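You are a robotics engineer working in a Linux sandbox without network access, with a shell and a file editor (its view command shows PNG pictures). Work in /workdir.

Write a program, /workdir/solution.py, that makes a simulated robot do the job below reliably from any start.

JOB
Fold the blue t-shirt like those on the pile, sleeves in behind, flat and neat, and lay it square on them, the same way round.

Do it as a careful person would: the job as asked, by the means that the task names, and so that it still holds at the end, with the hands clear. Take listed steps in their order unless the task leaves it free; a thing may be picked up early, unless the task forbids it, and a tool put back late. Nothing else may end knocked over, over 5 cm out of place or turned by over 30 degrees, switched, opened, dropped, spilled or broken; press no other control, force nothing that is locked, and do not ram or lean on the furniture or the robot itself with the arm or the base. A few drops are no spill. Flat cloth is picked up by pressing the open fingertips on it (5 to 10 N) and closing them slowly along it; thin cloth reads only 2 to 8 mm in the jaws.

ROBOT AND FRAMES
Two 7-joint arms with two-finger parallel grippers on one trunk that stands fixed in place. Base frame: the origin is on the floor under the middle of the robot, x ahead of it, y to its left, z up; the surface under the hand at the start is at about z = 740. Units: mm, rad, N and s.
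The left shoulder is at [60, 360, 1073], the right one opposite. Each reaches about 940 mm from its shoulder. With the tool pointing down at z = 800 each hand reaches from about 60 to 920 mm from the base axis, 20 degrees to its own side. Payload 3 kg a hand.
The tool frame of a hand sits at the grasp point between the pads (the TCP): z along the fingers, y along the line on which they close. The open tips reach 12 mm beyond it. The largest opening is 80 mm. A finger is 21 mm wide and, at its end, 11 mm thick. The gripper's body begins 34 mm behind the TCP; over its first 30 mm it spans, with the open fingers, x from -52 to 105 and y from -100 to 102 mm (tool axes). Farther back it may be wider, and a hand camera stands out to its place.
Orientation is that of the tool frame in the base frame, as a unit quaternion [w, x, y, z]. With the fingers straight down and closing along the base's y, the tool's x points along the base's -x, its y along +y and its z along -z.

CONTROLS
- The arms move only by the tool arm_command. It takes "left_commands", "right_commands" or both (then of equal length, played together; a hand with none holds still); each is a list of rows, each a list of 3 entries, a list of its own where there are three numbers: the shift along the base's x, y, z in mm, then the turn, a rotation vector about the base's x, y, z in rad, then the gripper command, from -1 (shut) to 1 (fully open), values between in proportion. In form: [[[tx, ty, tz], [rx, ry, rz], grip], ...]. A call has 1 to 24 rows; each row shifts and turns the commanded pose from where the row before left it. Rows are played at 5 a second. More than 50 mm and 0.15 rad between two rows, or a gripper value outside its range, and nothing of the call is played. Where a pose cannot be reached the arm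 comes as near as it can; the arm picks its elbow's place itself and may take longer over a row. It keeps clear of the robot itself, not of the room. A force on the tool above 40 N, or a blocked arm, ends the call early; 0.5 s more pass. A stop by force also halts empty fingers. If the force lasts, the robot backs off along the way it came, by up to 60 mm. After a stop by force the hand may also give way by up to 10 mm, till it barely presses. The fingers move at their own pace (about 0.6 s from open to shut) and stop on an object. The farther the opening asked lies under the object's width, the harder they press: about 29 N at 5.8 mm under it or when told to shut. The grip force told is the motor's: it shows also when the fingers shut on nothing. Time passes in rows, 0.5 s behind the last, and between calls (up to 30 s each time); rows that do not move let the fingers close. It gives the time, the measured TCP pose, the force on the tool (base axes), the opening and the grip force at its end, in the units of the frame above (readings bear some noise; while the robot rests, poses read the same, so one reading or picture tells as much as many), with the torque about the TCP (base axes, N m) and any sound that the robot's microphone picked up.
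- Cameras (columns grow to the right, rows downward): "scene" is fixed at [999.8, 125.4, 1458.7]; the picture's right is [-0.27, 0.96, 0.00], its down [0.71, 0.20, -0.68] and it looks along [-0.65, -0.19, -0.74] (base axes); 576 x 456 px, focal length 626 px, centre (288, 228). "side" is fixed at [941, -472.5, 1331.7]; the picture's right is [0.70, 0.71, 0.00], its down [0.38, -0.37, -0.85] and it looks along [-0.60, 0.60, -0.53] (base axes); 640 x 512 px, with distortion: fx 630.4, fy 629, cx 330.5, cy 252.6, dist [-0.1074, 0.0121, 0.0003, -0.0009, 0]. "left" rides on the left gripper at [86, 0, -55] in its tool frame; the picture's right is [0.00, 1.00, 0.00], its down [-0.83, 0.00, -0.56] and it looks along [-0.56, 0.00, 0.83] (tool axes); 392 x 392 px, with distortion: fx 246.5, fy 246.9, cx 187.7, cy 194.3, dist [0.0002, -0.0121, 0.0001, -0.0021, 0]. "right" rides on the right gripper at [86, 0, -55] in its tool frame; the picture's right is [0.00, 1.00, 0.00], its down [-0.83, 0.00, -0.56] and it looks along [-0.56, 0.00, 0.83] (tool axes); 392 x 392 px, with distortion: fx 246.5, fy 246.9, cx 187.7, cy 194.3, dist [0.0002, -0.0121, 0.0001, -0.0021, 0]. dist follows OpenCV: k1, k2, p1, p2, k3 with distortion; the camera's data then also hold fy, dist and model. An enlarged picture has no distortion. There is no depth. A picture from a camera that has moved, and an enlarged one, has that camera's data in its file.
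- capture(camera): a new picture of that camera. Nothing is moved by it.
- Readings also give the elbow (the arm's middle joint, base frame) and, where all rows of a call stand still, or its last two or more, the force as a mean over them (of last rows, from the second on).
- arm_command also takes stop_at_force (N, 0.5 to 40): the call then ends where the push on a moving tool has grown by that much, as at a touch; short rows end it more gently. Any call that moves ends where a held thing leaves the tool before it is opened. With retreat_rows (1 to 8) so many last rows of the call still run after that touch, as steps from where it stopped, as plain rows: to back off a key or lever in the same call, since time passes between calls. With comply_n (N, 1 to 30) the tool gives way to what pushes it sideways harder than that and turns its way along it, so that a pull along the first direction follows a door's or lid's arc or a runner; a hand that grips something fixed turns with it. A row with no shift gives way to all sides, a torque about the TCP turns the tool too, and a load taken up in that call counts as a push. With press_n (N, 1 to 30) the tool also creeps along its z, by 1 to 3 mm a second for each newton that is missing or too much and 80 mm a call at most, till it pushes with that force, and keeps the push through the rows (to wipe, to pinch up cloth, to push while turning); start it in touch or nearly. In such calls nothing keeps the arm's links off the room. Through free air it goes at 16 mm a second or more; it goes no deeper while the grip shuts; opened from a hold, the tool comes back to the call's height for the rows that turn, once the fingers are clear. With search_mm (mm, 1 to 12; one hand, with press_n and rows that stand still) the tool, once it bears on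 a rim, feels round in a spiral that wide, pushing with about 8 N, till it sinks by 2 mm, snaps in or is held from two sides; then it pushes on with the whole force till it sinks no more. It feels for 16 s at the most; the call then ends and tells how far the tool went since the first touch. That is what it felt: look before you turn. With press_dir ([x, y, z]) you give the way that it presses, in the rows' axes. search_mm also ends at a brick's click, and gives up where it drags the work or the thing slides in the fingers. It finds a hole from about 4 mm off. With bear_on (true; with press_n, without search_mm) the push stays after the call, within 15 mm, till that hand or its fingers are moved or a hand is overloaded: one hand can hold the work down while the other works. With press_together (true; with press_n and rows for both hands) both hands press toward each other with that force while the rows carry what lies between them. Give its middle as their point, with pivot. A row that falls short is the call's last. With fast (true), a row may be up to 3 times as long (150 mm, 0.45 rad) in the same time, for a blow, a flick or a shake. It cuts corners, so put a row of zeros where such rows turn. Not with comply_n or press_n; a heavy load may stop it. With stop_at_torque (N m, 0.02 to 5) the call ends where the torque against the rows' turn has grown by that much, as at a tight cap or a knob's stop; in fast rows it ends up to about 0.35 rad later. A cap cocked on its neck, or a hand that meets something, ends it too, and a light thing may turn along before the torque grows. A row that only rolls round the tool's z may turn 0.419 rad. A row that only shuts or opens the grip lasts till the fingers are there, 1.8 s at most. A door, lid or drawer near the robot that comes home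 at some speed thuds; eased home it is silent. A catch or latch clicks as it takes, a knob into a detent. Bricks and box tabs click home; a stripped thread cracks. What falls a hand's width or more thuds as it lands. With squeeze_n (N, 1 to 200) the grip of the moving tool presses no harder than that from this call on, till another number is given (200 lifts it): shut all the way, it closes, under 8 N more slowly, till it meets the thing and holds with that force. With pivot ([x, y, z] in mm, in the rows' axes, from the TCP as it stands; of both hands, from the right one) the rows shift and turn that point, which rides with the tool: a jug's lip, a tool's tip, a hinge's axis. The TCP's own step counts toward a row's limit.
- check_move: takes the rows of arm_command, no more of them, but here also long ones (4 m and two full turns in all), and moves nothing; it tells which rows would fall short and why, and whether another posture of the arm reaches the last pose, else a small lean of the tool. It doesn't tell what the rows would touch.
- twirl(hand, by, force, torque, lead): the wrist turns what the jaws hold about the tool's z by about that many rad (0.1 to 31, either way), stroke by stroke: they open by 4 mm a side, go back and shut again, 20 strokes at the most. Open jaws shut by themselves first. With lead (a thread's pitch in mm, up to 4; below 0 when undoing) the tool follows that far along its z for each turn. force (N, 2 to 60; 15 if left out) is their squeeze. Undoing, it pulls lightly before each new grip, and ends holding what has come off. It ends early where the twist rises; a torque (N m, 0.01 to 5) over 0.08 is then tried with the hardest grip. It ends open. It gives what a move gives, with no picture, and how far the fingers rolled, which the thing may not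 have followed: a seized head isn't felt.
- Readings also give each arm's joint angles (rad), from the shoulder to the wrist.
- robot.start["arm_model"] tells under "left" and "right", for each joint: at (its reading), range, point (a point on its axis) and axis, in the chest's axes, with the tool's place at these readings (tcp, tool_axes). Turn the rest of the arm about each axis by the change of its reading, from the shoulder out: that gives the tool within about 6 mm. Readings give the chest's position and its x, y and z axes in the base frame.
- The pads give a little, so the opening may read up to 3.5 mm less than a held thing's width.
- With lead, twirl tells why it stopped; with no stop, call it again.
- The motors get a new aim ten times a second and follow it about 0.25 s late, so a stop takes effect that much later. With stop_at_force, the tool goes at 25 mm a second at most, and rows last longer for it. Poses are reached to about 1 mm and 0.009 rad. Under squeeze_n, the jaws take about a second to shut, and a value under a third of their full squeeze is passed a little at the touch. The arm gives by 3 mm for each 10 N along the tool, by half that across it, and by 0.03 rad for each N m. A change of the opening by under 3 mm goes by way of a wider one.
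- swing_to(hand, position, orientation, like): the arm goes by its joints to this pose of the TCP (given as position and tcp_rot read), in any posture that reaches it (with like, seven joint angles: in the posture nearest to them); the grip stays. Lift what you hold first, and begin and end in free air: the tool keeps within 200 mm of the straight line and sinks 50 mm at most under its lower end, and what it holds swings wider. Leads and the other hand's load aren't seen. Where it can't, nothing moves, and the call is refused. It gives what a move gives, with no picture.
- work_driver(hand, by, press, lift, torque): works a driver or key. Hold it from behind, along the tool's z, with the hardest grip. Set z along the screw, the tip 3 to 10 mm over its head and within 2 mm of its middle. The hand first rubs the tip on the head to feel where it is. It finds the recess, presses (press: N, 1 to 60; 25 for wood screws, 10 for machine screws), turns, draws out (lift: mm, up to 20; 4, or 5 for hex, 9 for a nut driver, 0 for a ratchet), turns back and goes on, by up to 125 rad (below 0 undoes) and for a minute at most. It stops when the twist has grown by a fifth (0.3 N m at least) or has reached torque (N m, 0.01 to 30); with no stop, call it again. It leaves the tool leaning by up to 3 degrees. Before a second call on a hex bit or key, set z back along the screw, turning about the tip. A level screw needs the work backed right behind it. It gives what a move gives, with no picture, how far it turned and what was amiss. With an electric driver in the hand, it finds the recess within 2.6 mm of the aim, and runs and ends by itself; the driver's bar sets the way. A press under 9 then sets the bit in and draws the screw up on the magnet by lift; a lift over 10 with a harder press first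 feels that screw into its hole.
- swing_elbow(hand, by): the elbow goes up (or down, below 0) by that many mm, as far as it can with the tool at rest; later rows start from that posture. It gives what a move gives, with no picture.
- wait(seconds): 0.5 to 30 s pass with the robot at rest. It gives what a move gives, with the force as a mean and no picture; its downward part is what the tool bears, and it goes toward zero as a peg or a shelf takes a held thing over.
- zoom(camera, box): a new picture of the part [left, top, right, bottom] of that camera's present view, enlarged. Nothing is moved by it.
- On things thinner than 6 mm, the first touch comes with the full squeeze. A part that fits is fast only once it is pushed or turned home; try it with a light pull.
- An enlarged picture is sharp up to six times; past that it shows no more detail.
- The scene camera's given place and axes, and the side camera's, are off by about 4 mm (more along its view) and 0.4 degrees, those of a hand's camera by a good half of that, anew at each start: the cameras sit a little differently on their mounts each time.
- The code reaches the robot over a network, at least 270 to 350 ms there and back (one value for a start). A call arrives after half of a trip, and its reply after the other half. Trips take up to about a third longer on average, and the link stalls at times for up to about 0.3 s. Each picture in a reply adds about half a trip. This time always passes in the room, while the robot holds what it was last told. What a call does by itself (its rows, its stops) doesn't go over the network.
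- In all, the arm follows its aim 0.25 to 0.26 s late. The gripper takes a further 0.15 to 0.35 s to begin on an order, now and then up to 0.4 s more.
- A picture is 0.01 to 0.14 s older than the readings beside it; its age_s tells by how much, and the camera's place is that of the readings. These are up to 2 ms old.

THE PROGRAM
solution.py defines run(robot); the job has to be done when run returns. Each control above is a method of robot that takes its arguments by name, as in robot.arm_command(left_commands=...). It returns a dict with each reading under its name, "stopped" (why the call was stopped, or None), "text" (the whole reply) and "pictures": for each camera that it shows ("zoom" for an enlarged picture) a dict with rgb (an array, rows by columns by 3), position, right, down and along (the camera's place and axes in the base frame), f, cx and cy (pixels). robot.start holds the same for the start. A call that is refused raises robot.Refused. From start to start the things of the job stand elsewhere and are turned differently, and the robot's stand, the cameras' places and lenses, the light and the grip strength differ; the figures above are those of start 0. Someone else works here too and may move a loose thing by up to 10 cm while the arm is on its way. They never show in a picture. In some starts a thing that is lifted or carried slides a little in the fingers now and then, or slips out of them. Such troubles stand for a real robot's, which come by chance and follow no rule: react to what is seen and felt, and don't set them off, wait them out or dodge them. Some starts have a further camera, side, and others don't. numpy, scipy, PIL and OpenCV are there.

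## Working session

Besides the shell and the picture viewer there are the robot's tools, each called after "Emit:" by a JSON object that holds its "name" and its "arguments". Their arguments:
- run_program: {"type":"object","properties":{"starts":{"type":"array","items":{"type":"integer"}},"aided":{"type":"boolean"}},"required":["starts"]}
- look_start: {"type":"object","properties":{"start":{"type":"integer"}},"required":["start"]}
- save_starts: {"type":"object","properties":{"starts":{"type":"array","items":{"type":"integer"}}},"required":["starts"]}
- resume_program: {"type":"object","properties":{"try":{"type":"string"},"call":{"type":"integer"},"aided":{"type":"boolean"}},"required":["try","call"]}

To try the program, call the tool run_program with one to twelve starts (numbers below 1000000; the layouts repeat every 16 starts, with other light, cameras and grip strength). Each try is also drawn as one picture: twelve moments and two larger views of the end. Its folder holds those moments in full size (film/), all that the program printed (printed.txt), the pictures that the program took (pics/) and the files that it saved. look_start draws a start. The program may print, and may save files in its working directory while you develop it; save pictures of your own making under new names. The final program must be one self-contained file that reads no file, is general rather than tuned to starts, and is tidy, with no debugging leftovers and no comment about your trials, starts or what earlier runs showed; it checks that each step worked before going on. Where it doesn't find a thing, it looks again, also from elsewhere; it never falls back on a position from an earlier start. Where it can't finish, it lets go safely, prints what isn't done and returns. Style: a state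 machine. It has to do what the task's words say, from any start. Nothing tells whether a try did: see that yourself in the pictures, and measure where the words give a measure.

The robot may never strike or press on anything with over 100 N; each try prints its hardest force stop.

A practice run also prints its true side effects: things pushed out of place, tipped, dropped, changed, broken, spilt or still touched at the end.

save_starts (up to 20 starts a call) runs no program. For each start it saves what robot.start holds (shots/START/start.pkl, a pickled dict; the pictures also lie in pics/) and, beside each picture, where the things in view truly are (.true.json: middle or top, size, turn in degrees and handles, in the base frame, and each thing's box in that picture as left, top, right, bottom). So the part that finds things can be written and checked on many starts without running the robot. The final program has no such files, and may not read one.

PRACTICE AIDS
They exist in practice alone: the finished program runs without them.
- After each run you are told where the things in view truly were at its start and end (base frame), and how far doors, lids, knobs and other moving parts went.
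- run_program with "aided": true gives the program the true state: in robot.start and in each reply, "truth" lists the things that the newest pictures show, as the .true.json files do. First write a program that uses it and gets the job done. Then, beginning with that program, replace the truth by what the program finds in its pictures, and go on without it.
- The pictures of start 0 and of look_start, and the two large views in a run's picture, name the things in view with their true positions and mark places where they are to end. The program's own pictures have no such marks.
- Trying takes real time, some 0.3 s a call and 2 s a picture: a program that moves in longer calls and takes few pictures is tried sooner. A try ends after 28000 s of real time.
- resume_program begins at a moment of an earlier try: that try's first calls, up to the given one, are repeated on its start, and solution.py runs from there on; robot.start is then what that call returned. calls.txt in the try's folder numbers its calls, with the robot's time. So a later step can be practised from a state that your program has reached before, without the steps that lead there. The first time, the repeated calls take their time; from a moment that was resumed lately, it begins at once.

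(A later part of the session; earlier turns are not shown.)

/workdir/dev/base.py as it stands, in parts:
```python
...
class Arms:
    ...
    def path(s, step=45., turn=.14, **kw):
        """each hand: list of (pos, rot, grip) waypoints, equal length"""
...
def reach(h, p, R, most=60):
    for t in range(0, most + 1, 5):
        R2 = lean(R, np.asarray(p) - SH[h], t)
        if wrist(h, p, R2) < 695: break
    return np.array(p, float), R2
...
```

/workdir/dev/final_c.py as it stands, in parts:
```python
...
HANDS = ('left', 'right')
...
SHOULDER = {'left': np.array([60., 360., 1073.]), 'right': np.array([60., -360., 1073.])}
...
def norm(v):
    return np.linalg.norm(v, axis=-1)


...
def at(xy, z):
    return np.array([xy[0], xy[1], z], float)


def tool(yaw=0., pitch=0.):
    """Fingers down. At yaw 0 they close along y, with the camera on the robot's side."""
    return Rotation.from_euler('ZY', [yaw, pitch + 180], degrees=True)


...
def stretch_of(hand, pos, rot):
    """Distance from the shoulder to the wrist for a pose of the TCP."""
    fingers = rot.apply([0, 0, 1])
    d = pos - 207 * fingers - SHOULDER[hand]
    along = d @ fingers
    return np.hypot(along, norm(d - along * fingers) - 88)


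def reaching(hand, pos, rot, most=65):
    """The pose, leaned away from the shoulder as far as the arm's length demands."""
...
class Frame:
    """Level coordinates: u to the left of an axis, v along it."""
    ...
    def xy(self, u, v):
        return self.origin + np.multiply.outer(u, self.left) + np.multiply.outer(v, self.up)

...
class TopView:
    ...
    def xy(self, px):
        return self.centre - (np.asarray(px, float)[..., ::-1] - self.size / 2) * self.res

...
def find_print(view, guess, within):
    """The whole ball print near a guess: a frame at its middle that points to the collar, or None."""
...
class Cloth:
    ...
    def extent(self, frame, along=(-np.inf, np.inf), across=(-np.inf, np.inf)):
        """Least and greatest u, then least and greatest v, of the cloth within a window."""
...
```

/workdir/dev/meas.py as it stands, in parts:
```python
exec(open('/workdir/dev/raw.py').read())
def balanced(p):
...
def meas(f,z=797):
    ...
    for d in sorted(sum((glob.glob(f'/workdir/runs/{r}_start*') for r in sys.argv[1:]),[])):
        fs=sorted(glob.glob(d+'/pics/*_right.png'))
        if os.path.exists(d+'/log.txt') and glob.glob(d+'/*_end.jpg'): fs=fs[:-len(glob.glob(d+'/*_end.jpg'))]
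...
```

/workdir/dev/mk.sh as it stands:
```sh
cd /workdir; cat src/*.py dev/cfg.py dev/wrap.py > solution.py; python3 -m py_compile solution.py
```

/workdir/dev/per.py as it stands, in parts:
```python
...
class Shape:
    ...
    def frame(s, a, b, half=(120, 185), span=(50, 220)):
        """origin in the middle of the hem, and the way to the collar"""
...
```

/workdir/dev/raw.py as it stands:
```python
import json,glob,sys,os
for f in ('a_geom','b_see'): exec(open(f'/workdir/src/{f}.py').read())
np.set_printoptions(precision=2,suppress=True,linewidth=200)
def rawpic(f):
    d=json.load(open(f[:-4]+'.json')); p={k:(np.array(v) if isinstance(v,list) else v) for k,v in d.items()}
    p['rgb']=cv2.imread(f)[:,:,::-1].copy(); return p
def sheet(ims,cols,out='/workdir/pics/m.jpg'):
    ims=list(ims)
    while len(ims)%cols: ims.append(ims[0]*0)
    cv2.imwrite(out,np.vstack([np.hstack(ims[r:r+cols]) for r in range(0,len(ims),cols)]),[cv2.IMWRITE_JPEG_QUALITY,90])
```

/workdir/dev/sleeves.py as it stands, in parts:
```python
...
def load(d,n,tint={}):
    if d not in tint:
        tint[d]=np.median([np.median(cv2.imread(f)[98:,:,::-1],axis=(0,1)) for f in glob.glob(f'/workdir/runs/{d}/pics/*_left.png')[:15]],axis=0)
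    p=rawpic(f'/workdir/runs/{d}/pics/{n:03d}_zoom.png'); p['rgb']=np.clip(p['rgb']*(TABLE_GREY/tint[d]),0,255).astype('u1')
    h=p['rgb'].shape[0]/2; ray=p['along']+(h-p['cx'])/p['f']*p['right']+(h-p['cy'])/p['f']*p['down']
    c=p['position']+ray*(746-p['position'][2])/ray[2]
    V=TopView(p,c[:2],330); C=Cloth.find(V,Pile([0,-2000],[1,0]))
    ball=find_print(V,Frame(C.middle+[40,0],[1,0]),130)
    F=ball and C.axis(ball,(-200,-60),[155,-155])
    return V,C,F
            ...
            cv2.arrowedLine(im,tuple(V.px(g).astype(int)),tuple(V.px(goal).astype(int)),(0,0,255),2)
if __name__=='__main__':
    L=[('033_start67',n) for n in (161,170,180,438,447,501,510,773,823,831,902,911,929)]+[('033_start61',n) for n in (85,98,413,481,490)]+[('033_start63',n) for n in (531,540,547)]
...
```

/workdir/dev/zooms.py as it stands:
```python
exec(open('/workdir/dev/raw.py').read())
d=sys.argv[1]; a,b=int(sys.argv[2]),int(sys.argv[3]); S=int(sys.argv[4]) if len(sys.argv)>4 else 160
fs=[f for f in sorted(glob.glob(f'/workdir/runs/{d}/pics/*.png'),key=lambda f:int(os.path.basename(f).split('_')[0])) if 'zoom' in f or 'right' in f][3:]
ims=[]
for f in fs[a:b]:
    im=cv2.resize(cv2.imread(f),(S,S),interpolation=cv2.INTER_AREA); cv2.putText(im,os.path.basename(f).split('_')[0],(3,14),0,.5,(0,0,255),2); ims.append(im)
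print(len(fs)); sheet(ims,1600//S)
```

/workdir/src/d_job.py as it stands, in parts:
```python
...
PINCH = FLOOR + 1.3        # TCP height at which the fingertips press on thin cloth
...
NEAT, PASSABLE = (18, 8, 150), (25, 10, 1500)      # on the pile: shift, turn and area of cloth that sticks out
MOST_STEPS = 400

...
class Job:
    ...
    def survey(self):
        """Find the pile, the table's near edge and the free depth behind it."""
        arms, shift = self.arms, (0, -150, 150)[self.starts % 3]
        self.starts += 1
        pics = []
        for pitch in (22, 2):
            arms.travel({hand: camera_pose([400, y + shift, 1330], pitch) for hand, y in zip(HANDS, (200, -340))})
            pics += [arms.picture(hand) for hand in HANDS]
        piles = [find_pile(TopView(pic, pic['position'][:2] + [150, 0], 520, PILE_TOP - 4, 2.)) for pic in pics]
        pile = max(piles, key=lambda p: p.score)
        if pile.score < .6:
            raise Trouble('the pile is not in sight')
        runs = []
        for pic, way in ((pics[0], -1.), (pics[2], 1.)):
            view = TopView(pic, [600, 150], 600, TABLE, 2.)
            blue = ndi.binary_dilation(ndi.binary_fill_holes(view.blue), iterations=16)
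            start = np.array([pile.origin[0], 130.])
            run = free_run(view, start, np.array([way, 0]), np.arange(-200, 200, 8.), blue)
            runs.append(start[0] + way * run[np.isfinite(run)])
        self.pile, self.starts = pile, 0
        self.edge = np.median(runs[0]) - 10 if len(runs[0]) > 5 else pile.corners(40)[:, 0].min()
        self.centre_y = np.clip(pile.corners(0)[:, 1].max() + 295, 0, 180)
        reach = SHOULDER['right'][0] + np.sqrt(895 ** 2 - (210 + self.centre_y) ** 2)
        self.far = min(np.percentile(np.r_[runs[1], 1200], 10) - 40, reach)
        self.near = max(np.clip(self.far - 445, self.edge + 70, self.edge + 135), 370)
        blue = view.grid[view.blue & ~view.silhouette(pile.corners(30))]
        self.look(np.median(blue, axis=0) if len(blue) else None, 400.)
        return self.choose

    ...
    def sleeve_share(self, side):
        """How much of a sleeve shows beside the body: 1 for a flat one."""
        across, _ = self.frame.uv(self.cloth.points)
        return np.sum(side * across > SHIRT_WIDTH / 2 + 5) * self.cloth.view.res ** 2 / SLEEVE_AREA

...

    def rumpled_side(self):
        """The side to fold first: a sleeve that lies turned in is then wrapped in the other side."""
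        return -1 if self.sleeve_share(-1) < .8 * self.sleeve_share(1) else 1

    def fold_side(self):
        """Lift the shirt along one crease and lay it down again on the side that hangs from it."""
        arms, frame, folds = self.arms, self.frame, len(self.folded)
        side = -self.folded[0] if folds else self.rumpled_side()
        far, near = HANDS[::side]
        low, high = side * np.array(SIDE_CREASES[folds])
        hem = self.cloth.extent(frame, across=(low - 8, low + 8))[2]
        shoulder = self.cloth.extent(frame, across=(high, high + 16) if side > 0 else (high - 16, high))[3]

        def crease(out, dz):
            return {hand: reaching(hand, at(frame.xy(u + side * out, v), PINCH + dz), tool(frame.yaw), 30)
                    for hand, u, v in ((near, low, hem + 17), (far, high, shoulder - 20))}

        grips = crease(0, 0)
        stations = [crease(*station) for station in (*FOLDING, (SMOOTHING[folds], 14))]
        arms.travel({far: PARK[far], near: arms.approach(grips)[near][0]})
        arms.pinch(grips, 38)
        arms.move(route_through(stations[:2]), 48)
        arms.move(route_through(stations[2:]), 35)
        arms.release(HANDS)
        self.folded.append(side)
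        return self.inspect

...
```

```bash
cd /workdir; cat > /tmp/order.py <<'E'
exec(open('/workdir/dev/meas.py').read().split("if __name__")[0])
exec(open('/workdir/dev/sleeves.py').read().split("IDEAL=")[0].replace("    ball=find_print","    return V,C,None\n    ball=find_print"))
num=lambda f:int(os.path.basename(f).split('_')[0])
for d in sorted(glob.glob('/workdir/runs/028_start*')+glob.glob('/workdir/runs/033_start*')+glob.glob('/workdir/runs/034_start*')):
    b=os.path.basename(d)
    if b[-2:] in ('59','67','79'): continue
    Z=sorted(glob.glob(d+'/pics/*_zoom.png'),key=num)
    V,C,_=load(b,num(Z[-2])); ball=find_print(V,Frame(C.middle+[50,0],[1,0]),130)
    e=C.extent(ball); first=1 if -e[0]>e[1] else -1
    V,C,_=load(b,num(Z[-1])); b2=find_print(V,Frame(C.middle+[50,0],[1,0]),130); e2=C.extent(b2,along=(60,130))
    P,V,s=meas(sorted(glob.glob(d+'/pics/*_right.png'),key=num)[-1])
    print(b[-2:],'first',first,'ball',ball.origin.round(),'->',b2.origin.round(),'strip w %.0f'%(e2[1]-e2[0]),s[7:20],flush=True)
E
python3 /tmp/order.py
```

```text
48 first 1 ball [685.  22.] -> [687. -20.] strip w 163 rect 186x216 
49 first 1 ball [657.  16.] -> [658. -30.] strip w 157 rect 199x221 
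50 first 1 ball [639. 111.] -> [636.  79.] strip w 155 rect 209x215 
51 first 1 ball [568.  35.] -> [570. -10.] strip w 150 rect 187x218 
52 first 1 ball [641.  32.] -> [644. -12.] strip w 155 rect 195x219 
53 first 1 ball [647.  57.] -> [647.  11.] strip w 166 rect 208x216 
54 first 1 ball [584. 121.] -> [588.  84.] strip w 154 rect 181x224 
55 first 1 ball [563.  34.] -> [565.  -3.] strip w 153 rect 184x216 
56 first 1 ball [675.  54.] -> [674.  27.] strip w 167 rect 193x217 
57 first -1 ball [569. -29.] -> [571.  13.] strip w 155 rect 192x217 
58 first -1 ball [574. -45.] -> [576.  -2.] strip w 158 rect 193x222 
60 first 1 ball [647.  26.] -> [646. -20.] strip w 169 rect 200x222 
61 first 1 ball [726.   4.] -> [718. -23.] strip w 173 rect 191x211 
62 first 1 ball [581.  60.] -> [580.  13.] strip w 162 rect 198x219 
63 first 1 ball [636. 140.] -> [632. 107.] strip w 169 rect 199x213 
64 first 1 ball [727.  32.] -> [720.   2.] strip w 172 rect 189x212 
65 first 1 ball [645.  36.] -> [644.  -4.] strip w 161 rect 188x214 
66 first 1 ball [650. 128.] -> [647.  93.] strip w 164 rect 190x214 
68 first 1 ball [638.  49.] -> [635.   9.] strip w 154 rect 192x228 
69 first 1 ball [651.  57.] -> [653.   8.] strip w 153 rect 200x223 
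70 first 1 ball [616. 120.] -> [615.  85.] strip w 162 rect 192x217 
71 first 1 ball [566.  14.] -> [568. -28.] strip w 154 rect 187x217 
72 first -1 ball [686. -19.] -> [683.  18.] strip w 186 rect 198x221 
73 first 1 ball [564.  34.] -> [566. -13.] strip w 168 rect 193x221 
74 first 1 ball [579.  25.] -> [579. -13.] strip w 177 rect 187x223 
77 first 1 ball [717.  15.] -> [711. -12.] strip w 189 rect 198x221 
83 first 1 ball [552.  37.] -> [554.  -8.] strip w 167 rect 188x216 
```

```bash
cd /workdir; cp -r src dev/src034; python3 - <<'E'
p='src/d_job.py'; s=open(p).read()
def rep(a,b):
    global s
    assert s.count(a)==1,(s.count(a),a); s=s.replace(a,b)
rep('''        self.near = max(np.clip(self.far - 445, self.edge + 70, self.edge + 135), 370)
''','''        fold_reach = SHOULDER['right'][0] + np.sqrt(880 ** 2 - (444 + self.centre_y) ** 2)
        self.near = max(np.clip(min(self.far - 445, fold_reach - 315), self.edge + 70, self.edge + 135), 370)
''')
rep('''    def rumpled_side(self):
        """The side to fold first: a sleeve that lies turned in is then wrapped in the other side."""
        return -1 if self.sleeve_share(-1) < .8 * self.sleeve_share(1) else 1
''','''    def first_side(self):
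        """The left, unless folding it would draw the shirt out of the right hand's reach.

        A rumpled right sleeve goes first too, so that the other side wraps it.
        """
        far_off = self.frame.origin[1] > 40 and norm(self.frame.xy(90, 130) - SHOULDER['right'][:2]) > 895
        return -1 if far_off or self.sleeve_share(-1) < .8 * self.sleeve_share(1) else 1
''')
rep("else self.rumpled_side()","else self.first_side()")
rep('''            return {hand: reaching(hand, at(frame.xy(u + side * out, v), PINCH + dz), tool(frame.yaw), 30)
''','''            most = min(30 + dz // 4, 48)
            return {hand: reaching(hand, at(frame.xy(u + side * out, v), PINCH + dz), tool(frame.yaw), most)
''')
rep("MOST_STEPS = 400","MOST_STEPS = 280")
open(p,'w').write(s)
E
sed -i "s/rumpled_side/first_side/" dev/wrap.py
cat > /tmp/lean.py <<'E'
import pickle,sys
for f in ('a_geom','b_see','c_arms','d_job'): exec(open(f'/workdir/src/{f}.py').read())
tilt=lambda r: np.degrees(np.arccos(min(1,-r.apply([0,0,1])[2])))
for o in pickle.load(open('/tmp/fs.pkl','rb')):
    d,n,side,res,org,yaw,st=o; far=HANDS[::side][0]
    if side>0: continue
    P=[reaching(far,s[far][0],tool(yaw),min(30+int(round(s[far][0][2]-PINCH))//4,48)) for s in st]
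    print(d[-2:],n,res,org.round(),' '.join(f'{stretch_of(far,*p):.0f}/{tilt(p[1]):.0f}' for p in P))
for edge,cy in ((315,124),(365,85),(265,92),(415,0),(365,22),(215,0)):
    far=60+np.sqrt(895**2-(210+cy)**2); fr=60+np.sqrt(880**2-(444+cy)**2)
    print(edge,cy,max(np.clip(far-445,edge+70,edge+135),370).__round__(),max(np.clip(min(far-445,fr-315),edge+70,edge+135),370).__round__())
E
python3 /tmp/lean.py
```

```text
79 105 PINCH [619. 158.] 697/16 697/20 697/39 697/40 698/30 697/22 696/9
79 116 PINCH [616. 156.] 698/15 698/19 697/37 697/38 697/29 697/21 695/9
79 188 ok [630. 139.] 697/10 696/15 697/31 698/31 697/23 696/16 697/6
79 317 STRIP [642. 192.] 703/30 697/38 721/48 724/48 714/46 705/38 697/22
79 393 STRIP [684. 117.] 697/30 696/33 709/48 713/48 705/46 698/38 698/23
79 632 STRIP [642. 163.] 697/19 696/25 701/48 705/48 698/39 697/27 698/10
79 749 PINCH [634. 209.] 723/30 706/48 731/48 735/48 728/46 722/38 702/33
79 950 PINCH [625. 164.] 697/20 697/24 698/46 700/48 697/37 698/26 696/12
79 960 STRIP [626. 164.] 698/20 696/25 698/47 700/48 698/37 697/27 697/12
79 1047 STRIP [644. 162.] 697/21 697/26 701/48 705/48 697/41 696/29 696/13
79 1140 STRIP [652. 176.] 703/30 698/37 719/48 723/48 713/46 705/38 697/22
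63 558 STRIP [646. 178.] 699/30 697/35 716/48 720/48 709/46 701/38 698/20
63 710 ok [636. 140.] 696/14 698/18 697/37 698/37 697/28 696/20 695/7
61 98 STRIP [721. -46.] 698/12 696/14 697/24 697/24 698/19 697/15 698/9
61 199 ok [710.  10.] 697/15 697/17 697/30 697/30 698/24 697/19 696/10
61 502 ok [726.   4.] 697/14 697/17 696/32 697/32 697/25 696/19 697/8
315 124 445 417
365 85 460 448
265 92 400 400
415 0 485 485
365 22 479 479
215 0 370 370
```

```bash
cd /workdir; python3 - <<'E'
p='src/d_job.py'; s=open(p).read()
def rep(a,b):
    global s
    assert s.count(a)==1,(s.count(a),a); s=s.replace(a,b)
rep('''        reach = SHOULDER['right'][0] + np.sqrt(895 ** 2 - (210 + self.centre_y) ** 2)
        self.far = min(np.percentile(np.r_[runs[1], 1200], 10) - 40, reach)
        fold_reach = SHOULDER['right'][0] + np.sqrt(880 ** 2 - (444 + self.centre_y) ** 2)
''','''        lay_reach = SHOULDER['right'][0] + np.sqrt(895 ** 2 - (210 + self.centre_y) ** 2)
        fold_reach = SHOULDER['right'][0] + np.sqrt(880 ** 2 - (444 + self.centre_y) ** 2)
        self.far = min(np.percentile(np.r_[runs[1], 1200], 10) - 40, lay_reach)
''')
open(p,'w').write(s)
E
sh dev/mk.sh; python3 dev/mock.py up | cut -c1-100 | grep -E "^[A-Z]|first|Error|Trace" | tr '\n' ';' | cut -c1-900; echo; cat src/*.py > solution.py; cp solution.py dev/final_d.py; python3 -m py_compile solution.py; awk 'length>120' solution.py | wc -l; diff dev/final_c.py solution.py
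```

```text
SURVEY t=0;CHOOSE t=5 311.22673931049076 446.22673931049076 911.2267393104908 0.0 [ 521.2 -525.9] 8.26432693746;START_OVER t=5;HANG t=5;INSPECT t=19;CHOOSE t=21;SPREAD t=21;INSPECT t=37;CHOOSE t=41;SPREAD t=41;INSPECT t=57;CHOOSE t=61;HANG t=61;INSPECT t=75;CHOOSE t=78;FOLD_SIDE t=78;   first side 1 0;INSPECT t=93;CHOOSE t=97;FOLD_SIDE t=97;INSPECT t=112;CHOOSE t=115;PLAN_PILE t=115;FETCH_PILE t=118;FETCH_PILE t=129;FETCH_PILE t=140;FETCH_PILE t=152;FETCH_PILE t=163;FETCH_PILE t=174;FOLD_HALF t=174;CHECK_STACK t=190;RETURN_PILE t=194;

0
594c594
< MOST_STEPS = 400
---
> MOST_STEPS = 280
728,730c728,731
<         reach = SHOULDER['right'][0] + np.sqrt(895 ** 2 - (210 + self.centre_y) ** 2)
<         self.far = min(np.percentile(np.r_[runs[1], 1200], 10) - 40, reach)
<         self.near = max(np.clip(self.far - 445, self.edge + 70, self.edge + 135), 370)
---
>         lay_reach = SHOULDER['right'][0] + np.sqrt(895 ** 2 - (210 + self.centre_y) ** 2)
>         fold_reach = SHOULDER['right'][0] + np.sqrt(880 ** 2 - (444 + self.centre_y) ** 2)
>         self.far = min(np.percentile(np.r_[runs[1], 1200], 10) - 40, lay_reach)
>         self.near = max(np.clip(min(self.far - 445, fold_reach - 315), self.edge + 70, self.edge + 135), 370)
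986,988c987,993
<     def rumpled_side(self):
<         """The side to fold first: a sleeve that lies turned in is then wrapped in the other side."""
<         return -1 if self.sleeve_share(-1) < .8 * self.sleeve_share(1) else 1
---
>     def first_side(self):
>         """The left, unless folding it would draw the shirt out of the right hand's reach.
> 
>         A rumpled right sleeve goes first too, so that the other side wraps it.
>         """
>         far_off = self.frame.origin[1] > 40 and norm(self.frame.xy(90, 130) - SHOULDER['right'][:2]) > 895
>         return -1 if far_off or self.sleeve_share(-1) < .8 * self.sleeve_share(1) else 1
993c998
<         side = -self.folded[0] if folds else self.rumpled_side()
---
>         side = -self.folded[0] if folds else self.first_side()
1000c1005,1006
<             return {hand: reaching(hand, at(frame.xy(u + side * out, v), PINCH + dz), tool(frame.yaw), 30)
---
>             most = min(30 + dz // 4, 48)
>             return {hand: reaching(hand, at(frame.xy(u + side * out, v), PINCH + dz), tool(frame.yaw), most)
```

Emit:
{"name": "run_program", "arguments": {"starts": [95,82,86,111]}}

```text
start 95: the program ran to its end; ended at 1642 s after 726 calls; force stops 1, the hardest at 40 N; side effects: none; picture: runs/035_start95/film.png
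truly, at the start (base frame, mm): blue t-shirt middle [563.0, 96.0, 762.0]; folded blue t-shirt middle [538.0, -277.0, 771.0], turned -101.0 degrees; folded blue t-shirt middle [548.0, -280.0, 750.0], turned -103.0 degrees
truly, at the end (base frame, mm): blue t-shirt middle [531.0, -283.0, 796.0]; folded blue t-shirt middle [536.0, -277.0, 771.0], turned -101.0 degrees; folded blue t-shirt middle [546.0, -280.0, 750.0], turned -103.0 degrees

start 82: the program ran to its end; ended at 272 s after 126 calls; force stops 1, the hardest at 40 N; side effects: none; picture: runs/035_start82/film.png
truly, at the start (base frame, mm): blue t-shirt middle [655.0, 26.0, 762.0]; folded blue t-shirt middle [634.0, -333.0, 771.0], turned -112.0 degrees; folded blue t-shirt middle [643.0, -329.0, 750.0], turned -115.0 degrees
truly, at the end (base frame, mm): blue t-shirt middle [623.0, -329.0, 796.0]; folded blue t-shirt middle [624.0, -332.0, 771.0], turned -110.0 degrees; folded blue t-shirt middle [631.0, -328.0, 750.0], turned -112.0 degrees

start 86: the program ran to its end; ended at 265 s after 122 calls; force stops 0; side effects: none; picture: runs/035_start86/film.png
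truly, at the start (base frame, mm): blue t-shirt middle [545.0, -1.0, 762.0]; folded blue t-shirt middle [531.0, -309.0, 771.0], turned -100.0 degrees; folded blue t-shirt middle [540.0, -311.0, 750.0], turned -103.0 degrees
truly, at the end (base frame, mm): blue t-shirt middle [530.0, -313.0, 799.0]; folded blue t-shirt middle [531.0, -309.0, 771.0], turned -100.0 degrees; folded blue t-shirt middle [540.0, -311.0, 750.0], turned -103.0 degrees

start 111: the program ran to its end; ended at 487 s after 224 calls; force stops 0; side effects: none; picture: runs/035_start111/film.png
truly, at the start (base frame, mm): blue t-shirt middle [563.0, 96.0, 762.0]; folded blue t-shirt middle [538.0, -277.0, 771.0], turned -101.0 degrees; folded blue t-shirt middle [548.0, -279.0, 750.0], turned -103.0 degrees
truly, at the end (base frame, mm): blue t-shirt middle [530.0, -271.0, 797.0]; folded blue t-shirt middle [538.0, -277.0, 771.0], turned -101.0 degrees; folded blue t-shirt middle [548.0, -279.0, 750.0], turned -103.0 degrees
```

```bash
cd /workdir; cmp solution.py dev/final_d.py && echo same; python3 dev/meas.py 035 | cut -c1-160; cp pics/m.jpg pics/m035.jpg; cat runs/035_start*/printed.txt; python3 dev/zooms.py 035_start95 0 110
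```

```text
same
035_start111 s=0.75 rect 194x225 fill 0.84 u [(-82, 84), (-89, 90), (-96, 98)] v -115 112 over 10 area>14 0 >18 0 >22 0
/035_start82 s=0.77 rect 194x220 fill 0.87 u [(-86, 84), (-93, 89), (-101, 93)] v -112 109 over 13 area>14 0 >18 0 >22 0
/035_start86 s=0.70 rect 180x216 fill 0.88 u [(-83, 85), (-88, 87), (-90, 90)] v -112 106 over 2 area>14 0 >18 0 >22 0
/035_start95 s=0.74 rect 199x215 fill 0.85 u [(-86, 82), (-93, 93), (-100, 97)] v -113 107 over 12 area>14 0 >18 0 >22 0
73
```

View /workdir/pics/m035.jpg

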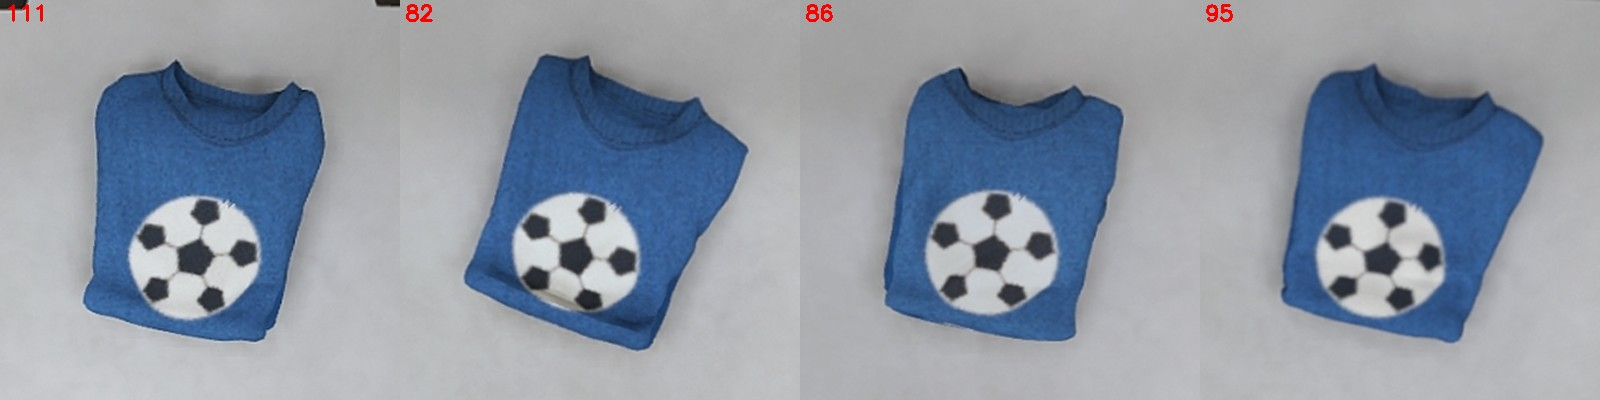

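View /workdir/pics/m.jpg

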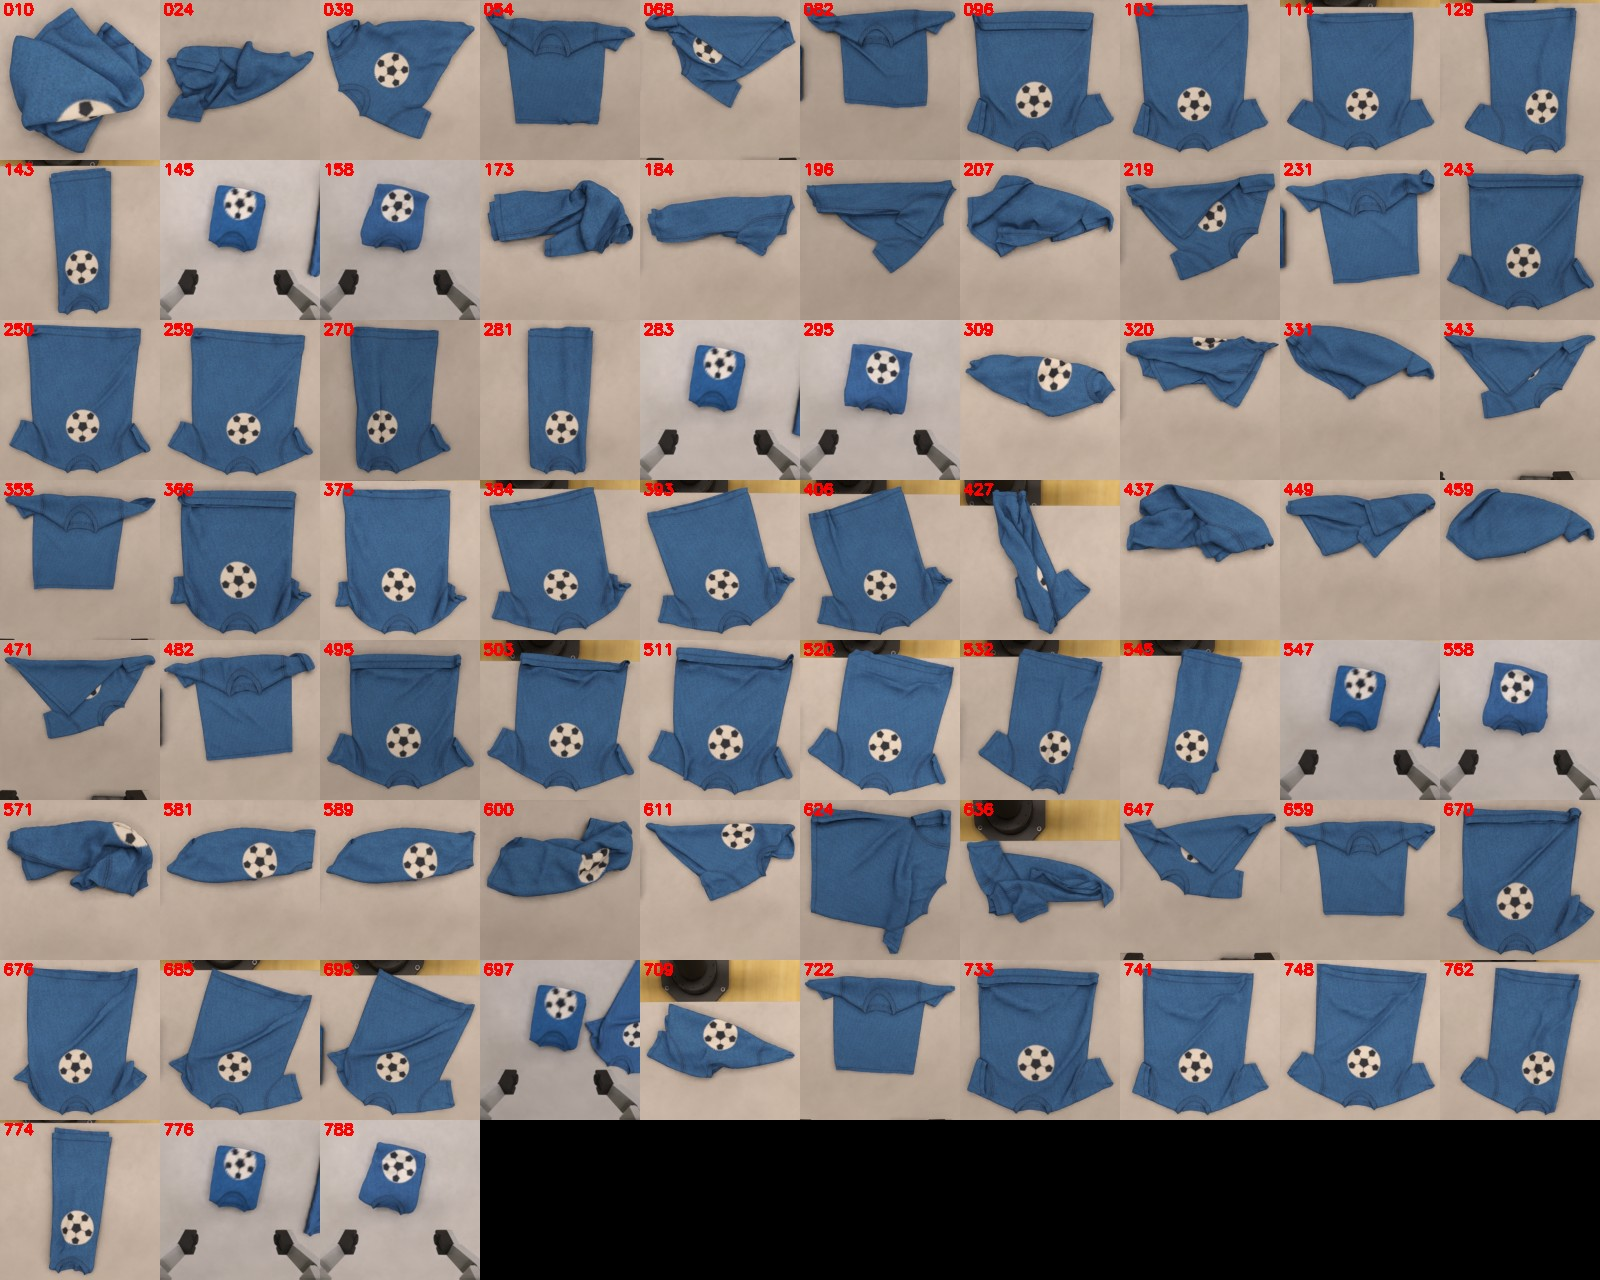

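```bash
cd /workdir; cat > /tmp/rest.py <<'E'
exec(open('/workdir/dev/raw.py').read())
num=lambda f:int(os.path.basename(f).split('_')[0]); S=114; ims=[]
for d in ('034_start83','034_start77','034_start72','034_start73','034_start74','035_start82','035_start86','035_start111'):
    fs=[f for f in sorted(glob.glob(f'/workdir/runs/{d}/pics/*.png'),key=num) if 'zoom' in f or 'right' in f][3:]
    for f in fs:
        im=cv2.resize(cv2.imread(f),(S,S),interpolation=cv2.INTER_AREA); cv2.putText(im,d.split('start')[1]+':'+str(num(f)),(2,12),0,.4,(0,0,255),1); ims.append(im)
    while len(ims)%14: ims.append(ims[0]*0)
sheet(ims,14,'/workdir/pics/rest.jpg')
E
python3 /tmp/rest.py; python3 dev/meas.py 034 | cut -c1-60
```

```text
/034_start72 s=0.71 rect 198x221 fill 0.88 u [(-90, 85), (-1
/034_start73 s=0.78 rect 193x221 fill 0.88 u [(-86, 86), (-9
/034_start74 s=0.79 rect 187x223 fill 0.90 u [(-88, 86), (-9
/034_start77 s=0.75 rect 198x221 fill 0.88 u [(-89, 89), (-9
/034_start79 s=0.70 rect 207x225 fill 0.86 u [(-92, 95), (-9
/034_start83 s=0.73 rect 188x216 fill 0.89 u [(-85, 85), (-9
```

View /workdir/pics/rest.jpg

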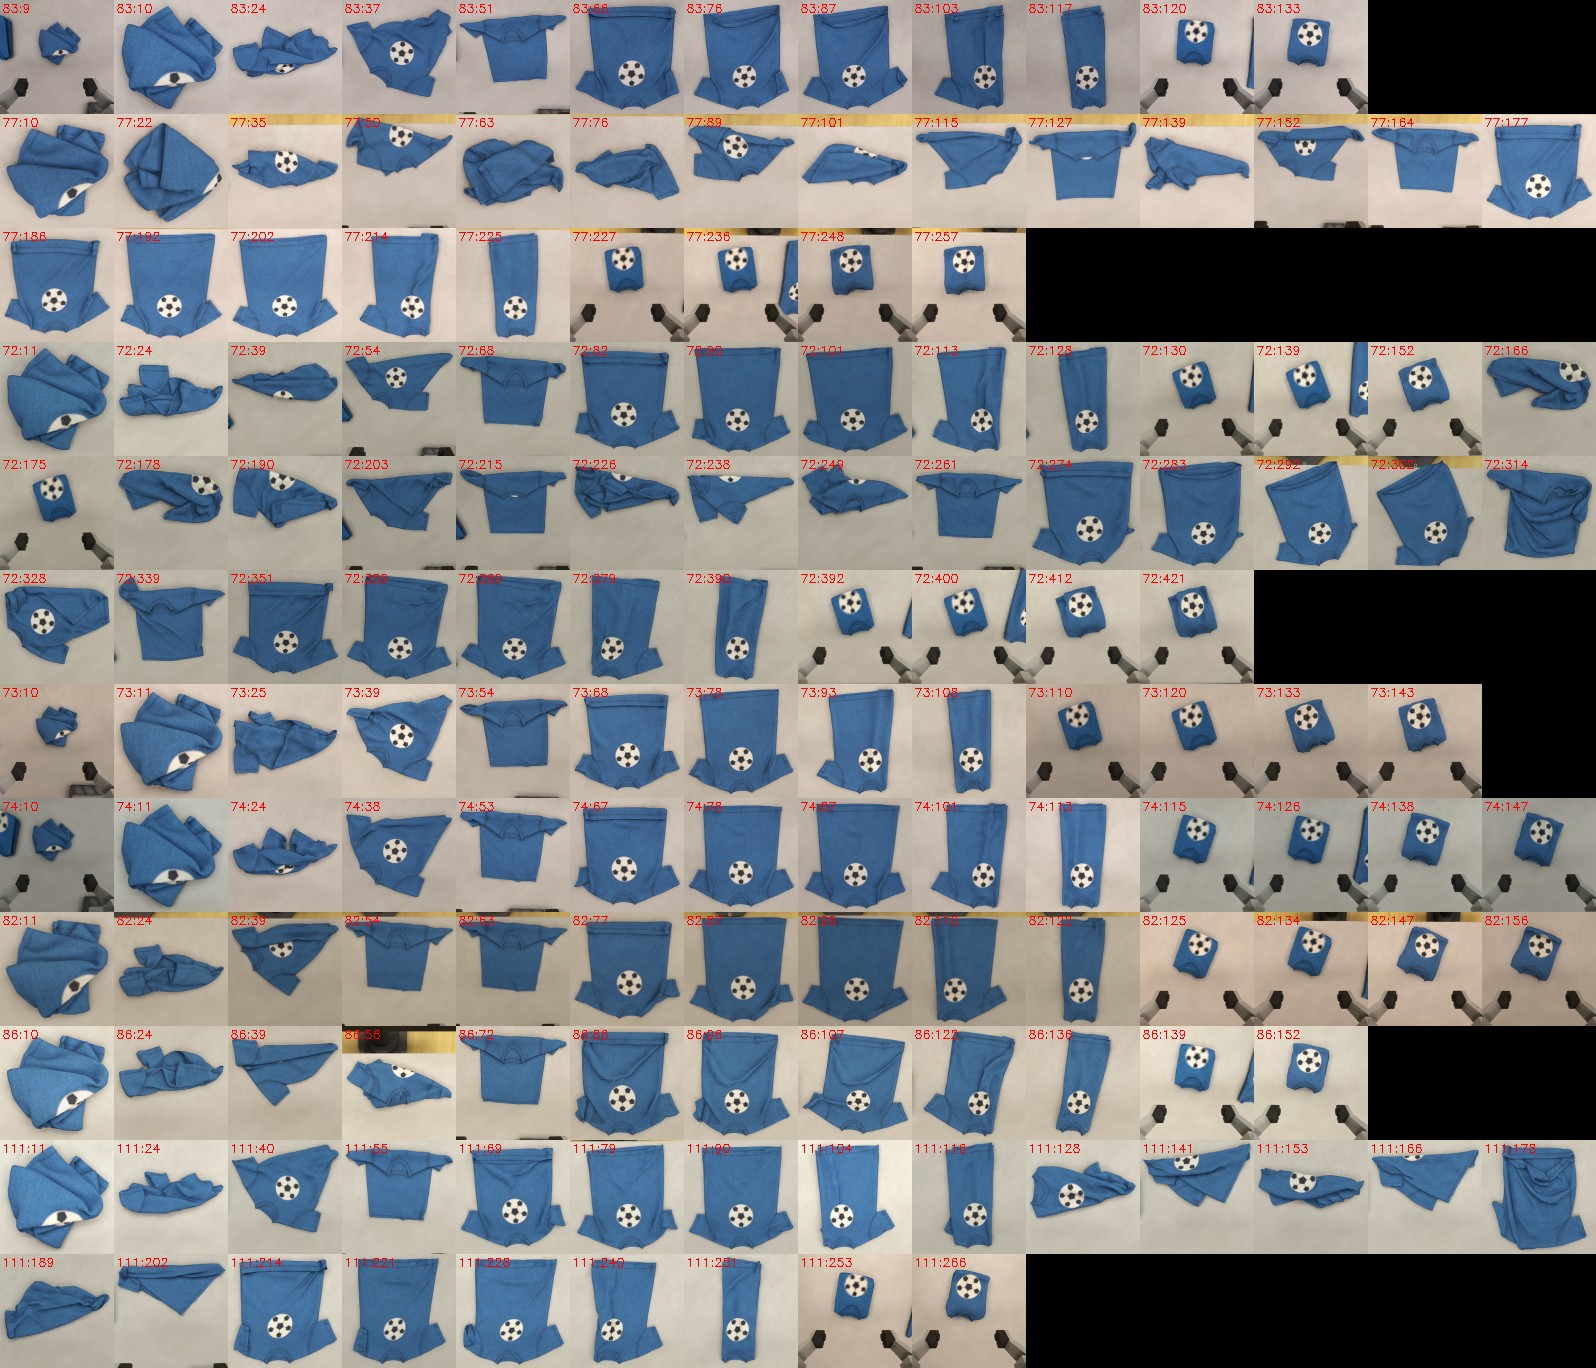

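View /workdir/runs/035_start82/film.png

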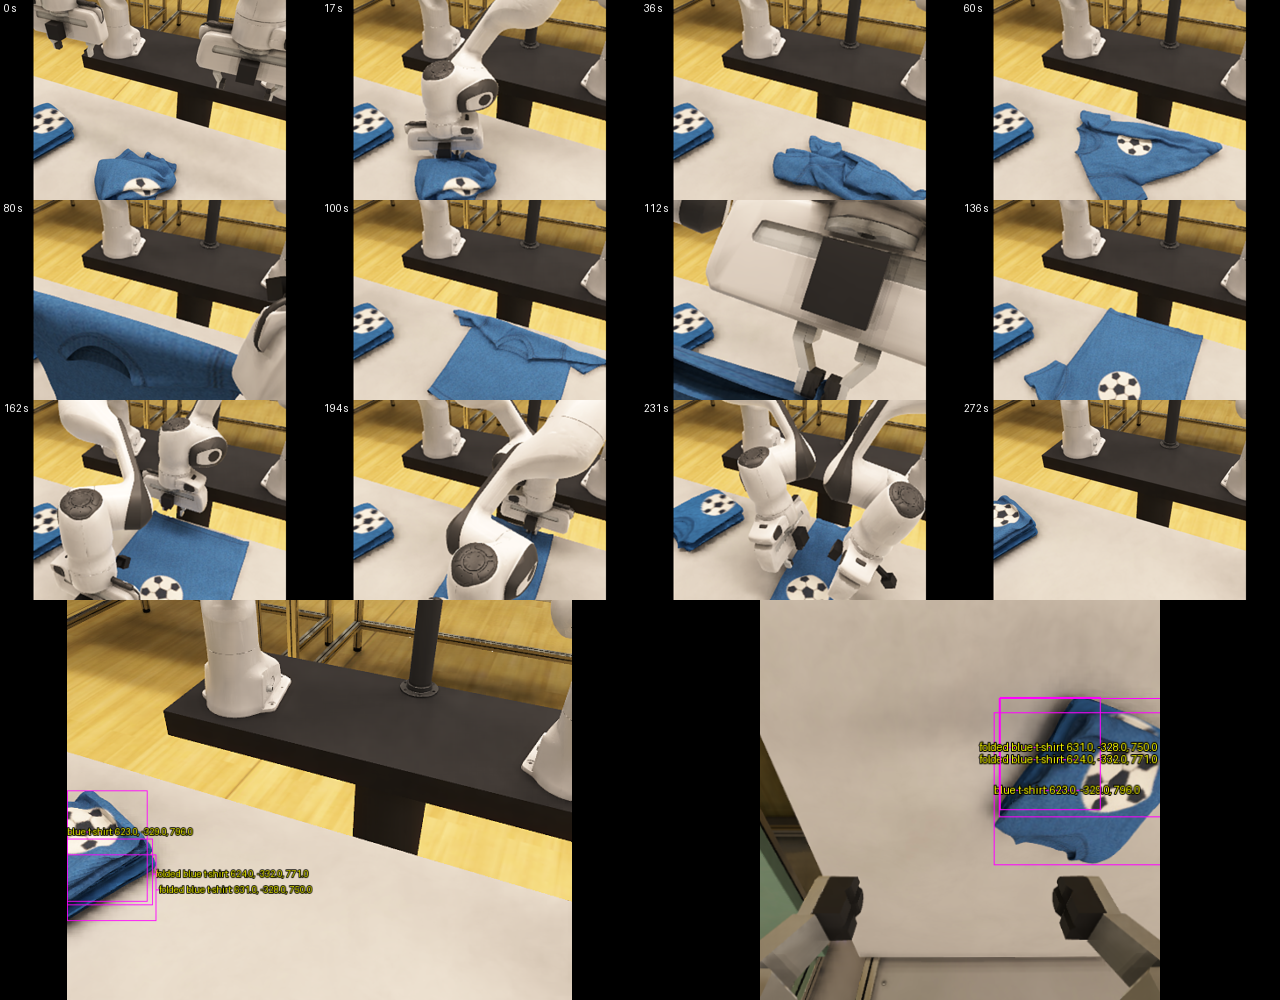

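```bash
cd /workdir; sed -i 's/^MOST_STEPS = 280/MOST_STEPS = 400/' src/d_job.py; sh dev/mk.sh; python3 dev/mock.py up | grep -E "^[A-Z]|Error|Trace" | tail -3 | cut -c1-60; cat src/*.py > solution.py; python3 -m py_compile solution.py && echo compiles; diff dev/final_d.py solution.py; awk 'length>120' solution.py | wc -l; grep -nE "open\(|pickle|imwrite|imread|truth|log\(\*|DEV" solution.py; python3 - <<'E'
import ast,re
s=open('/workdir/solution.py').read(); t=ast.parse(s)
names={n.name for n in ast.walk(t) if isinstance(n,(ast.FunctionDef,ast.ClassDef))}|{x.id for n in t.body if isinstance(n,ast.Assign) for x in ast.walk(n.targets[0]) if isinstance(x,ast.Name)}
print('unused:',[n for n in names if len(re.findall(r'\b'+n+r'\b',s))<2])
E
tail -3 solution.py
```

```text
FOLD_HALF t=174
CHECK_STACK t=190
RETURN_PILE t=194
compiles
594c594
< MOST_STEPS = 280
---
> MOST_STEPS = 400
0
unused: []

def run(robot):
    Job(robot).run()
```

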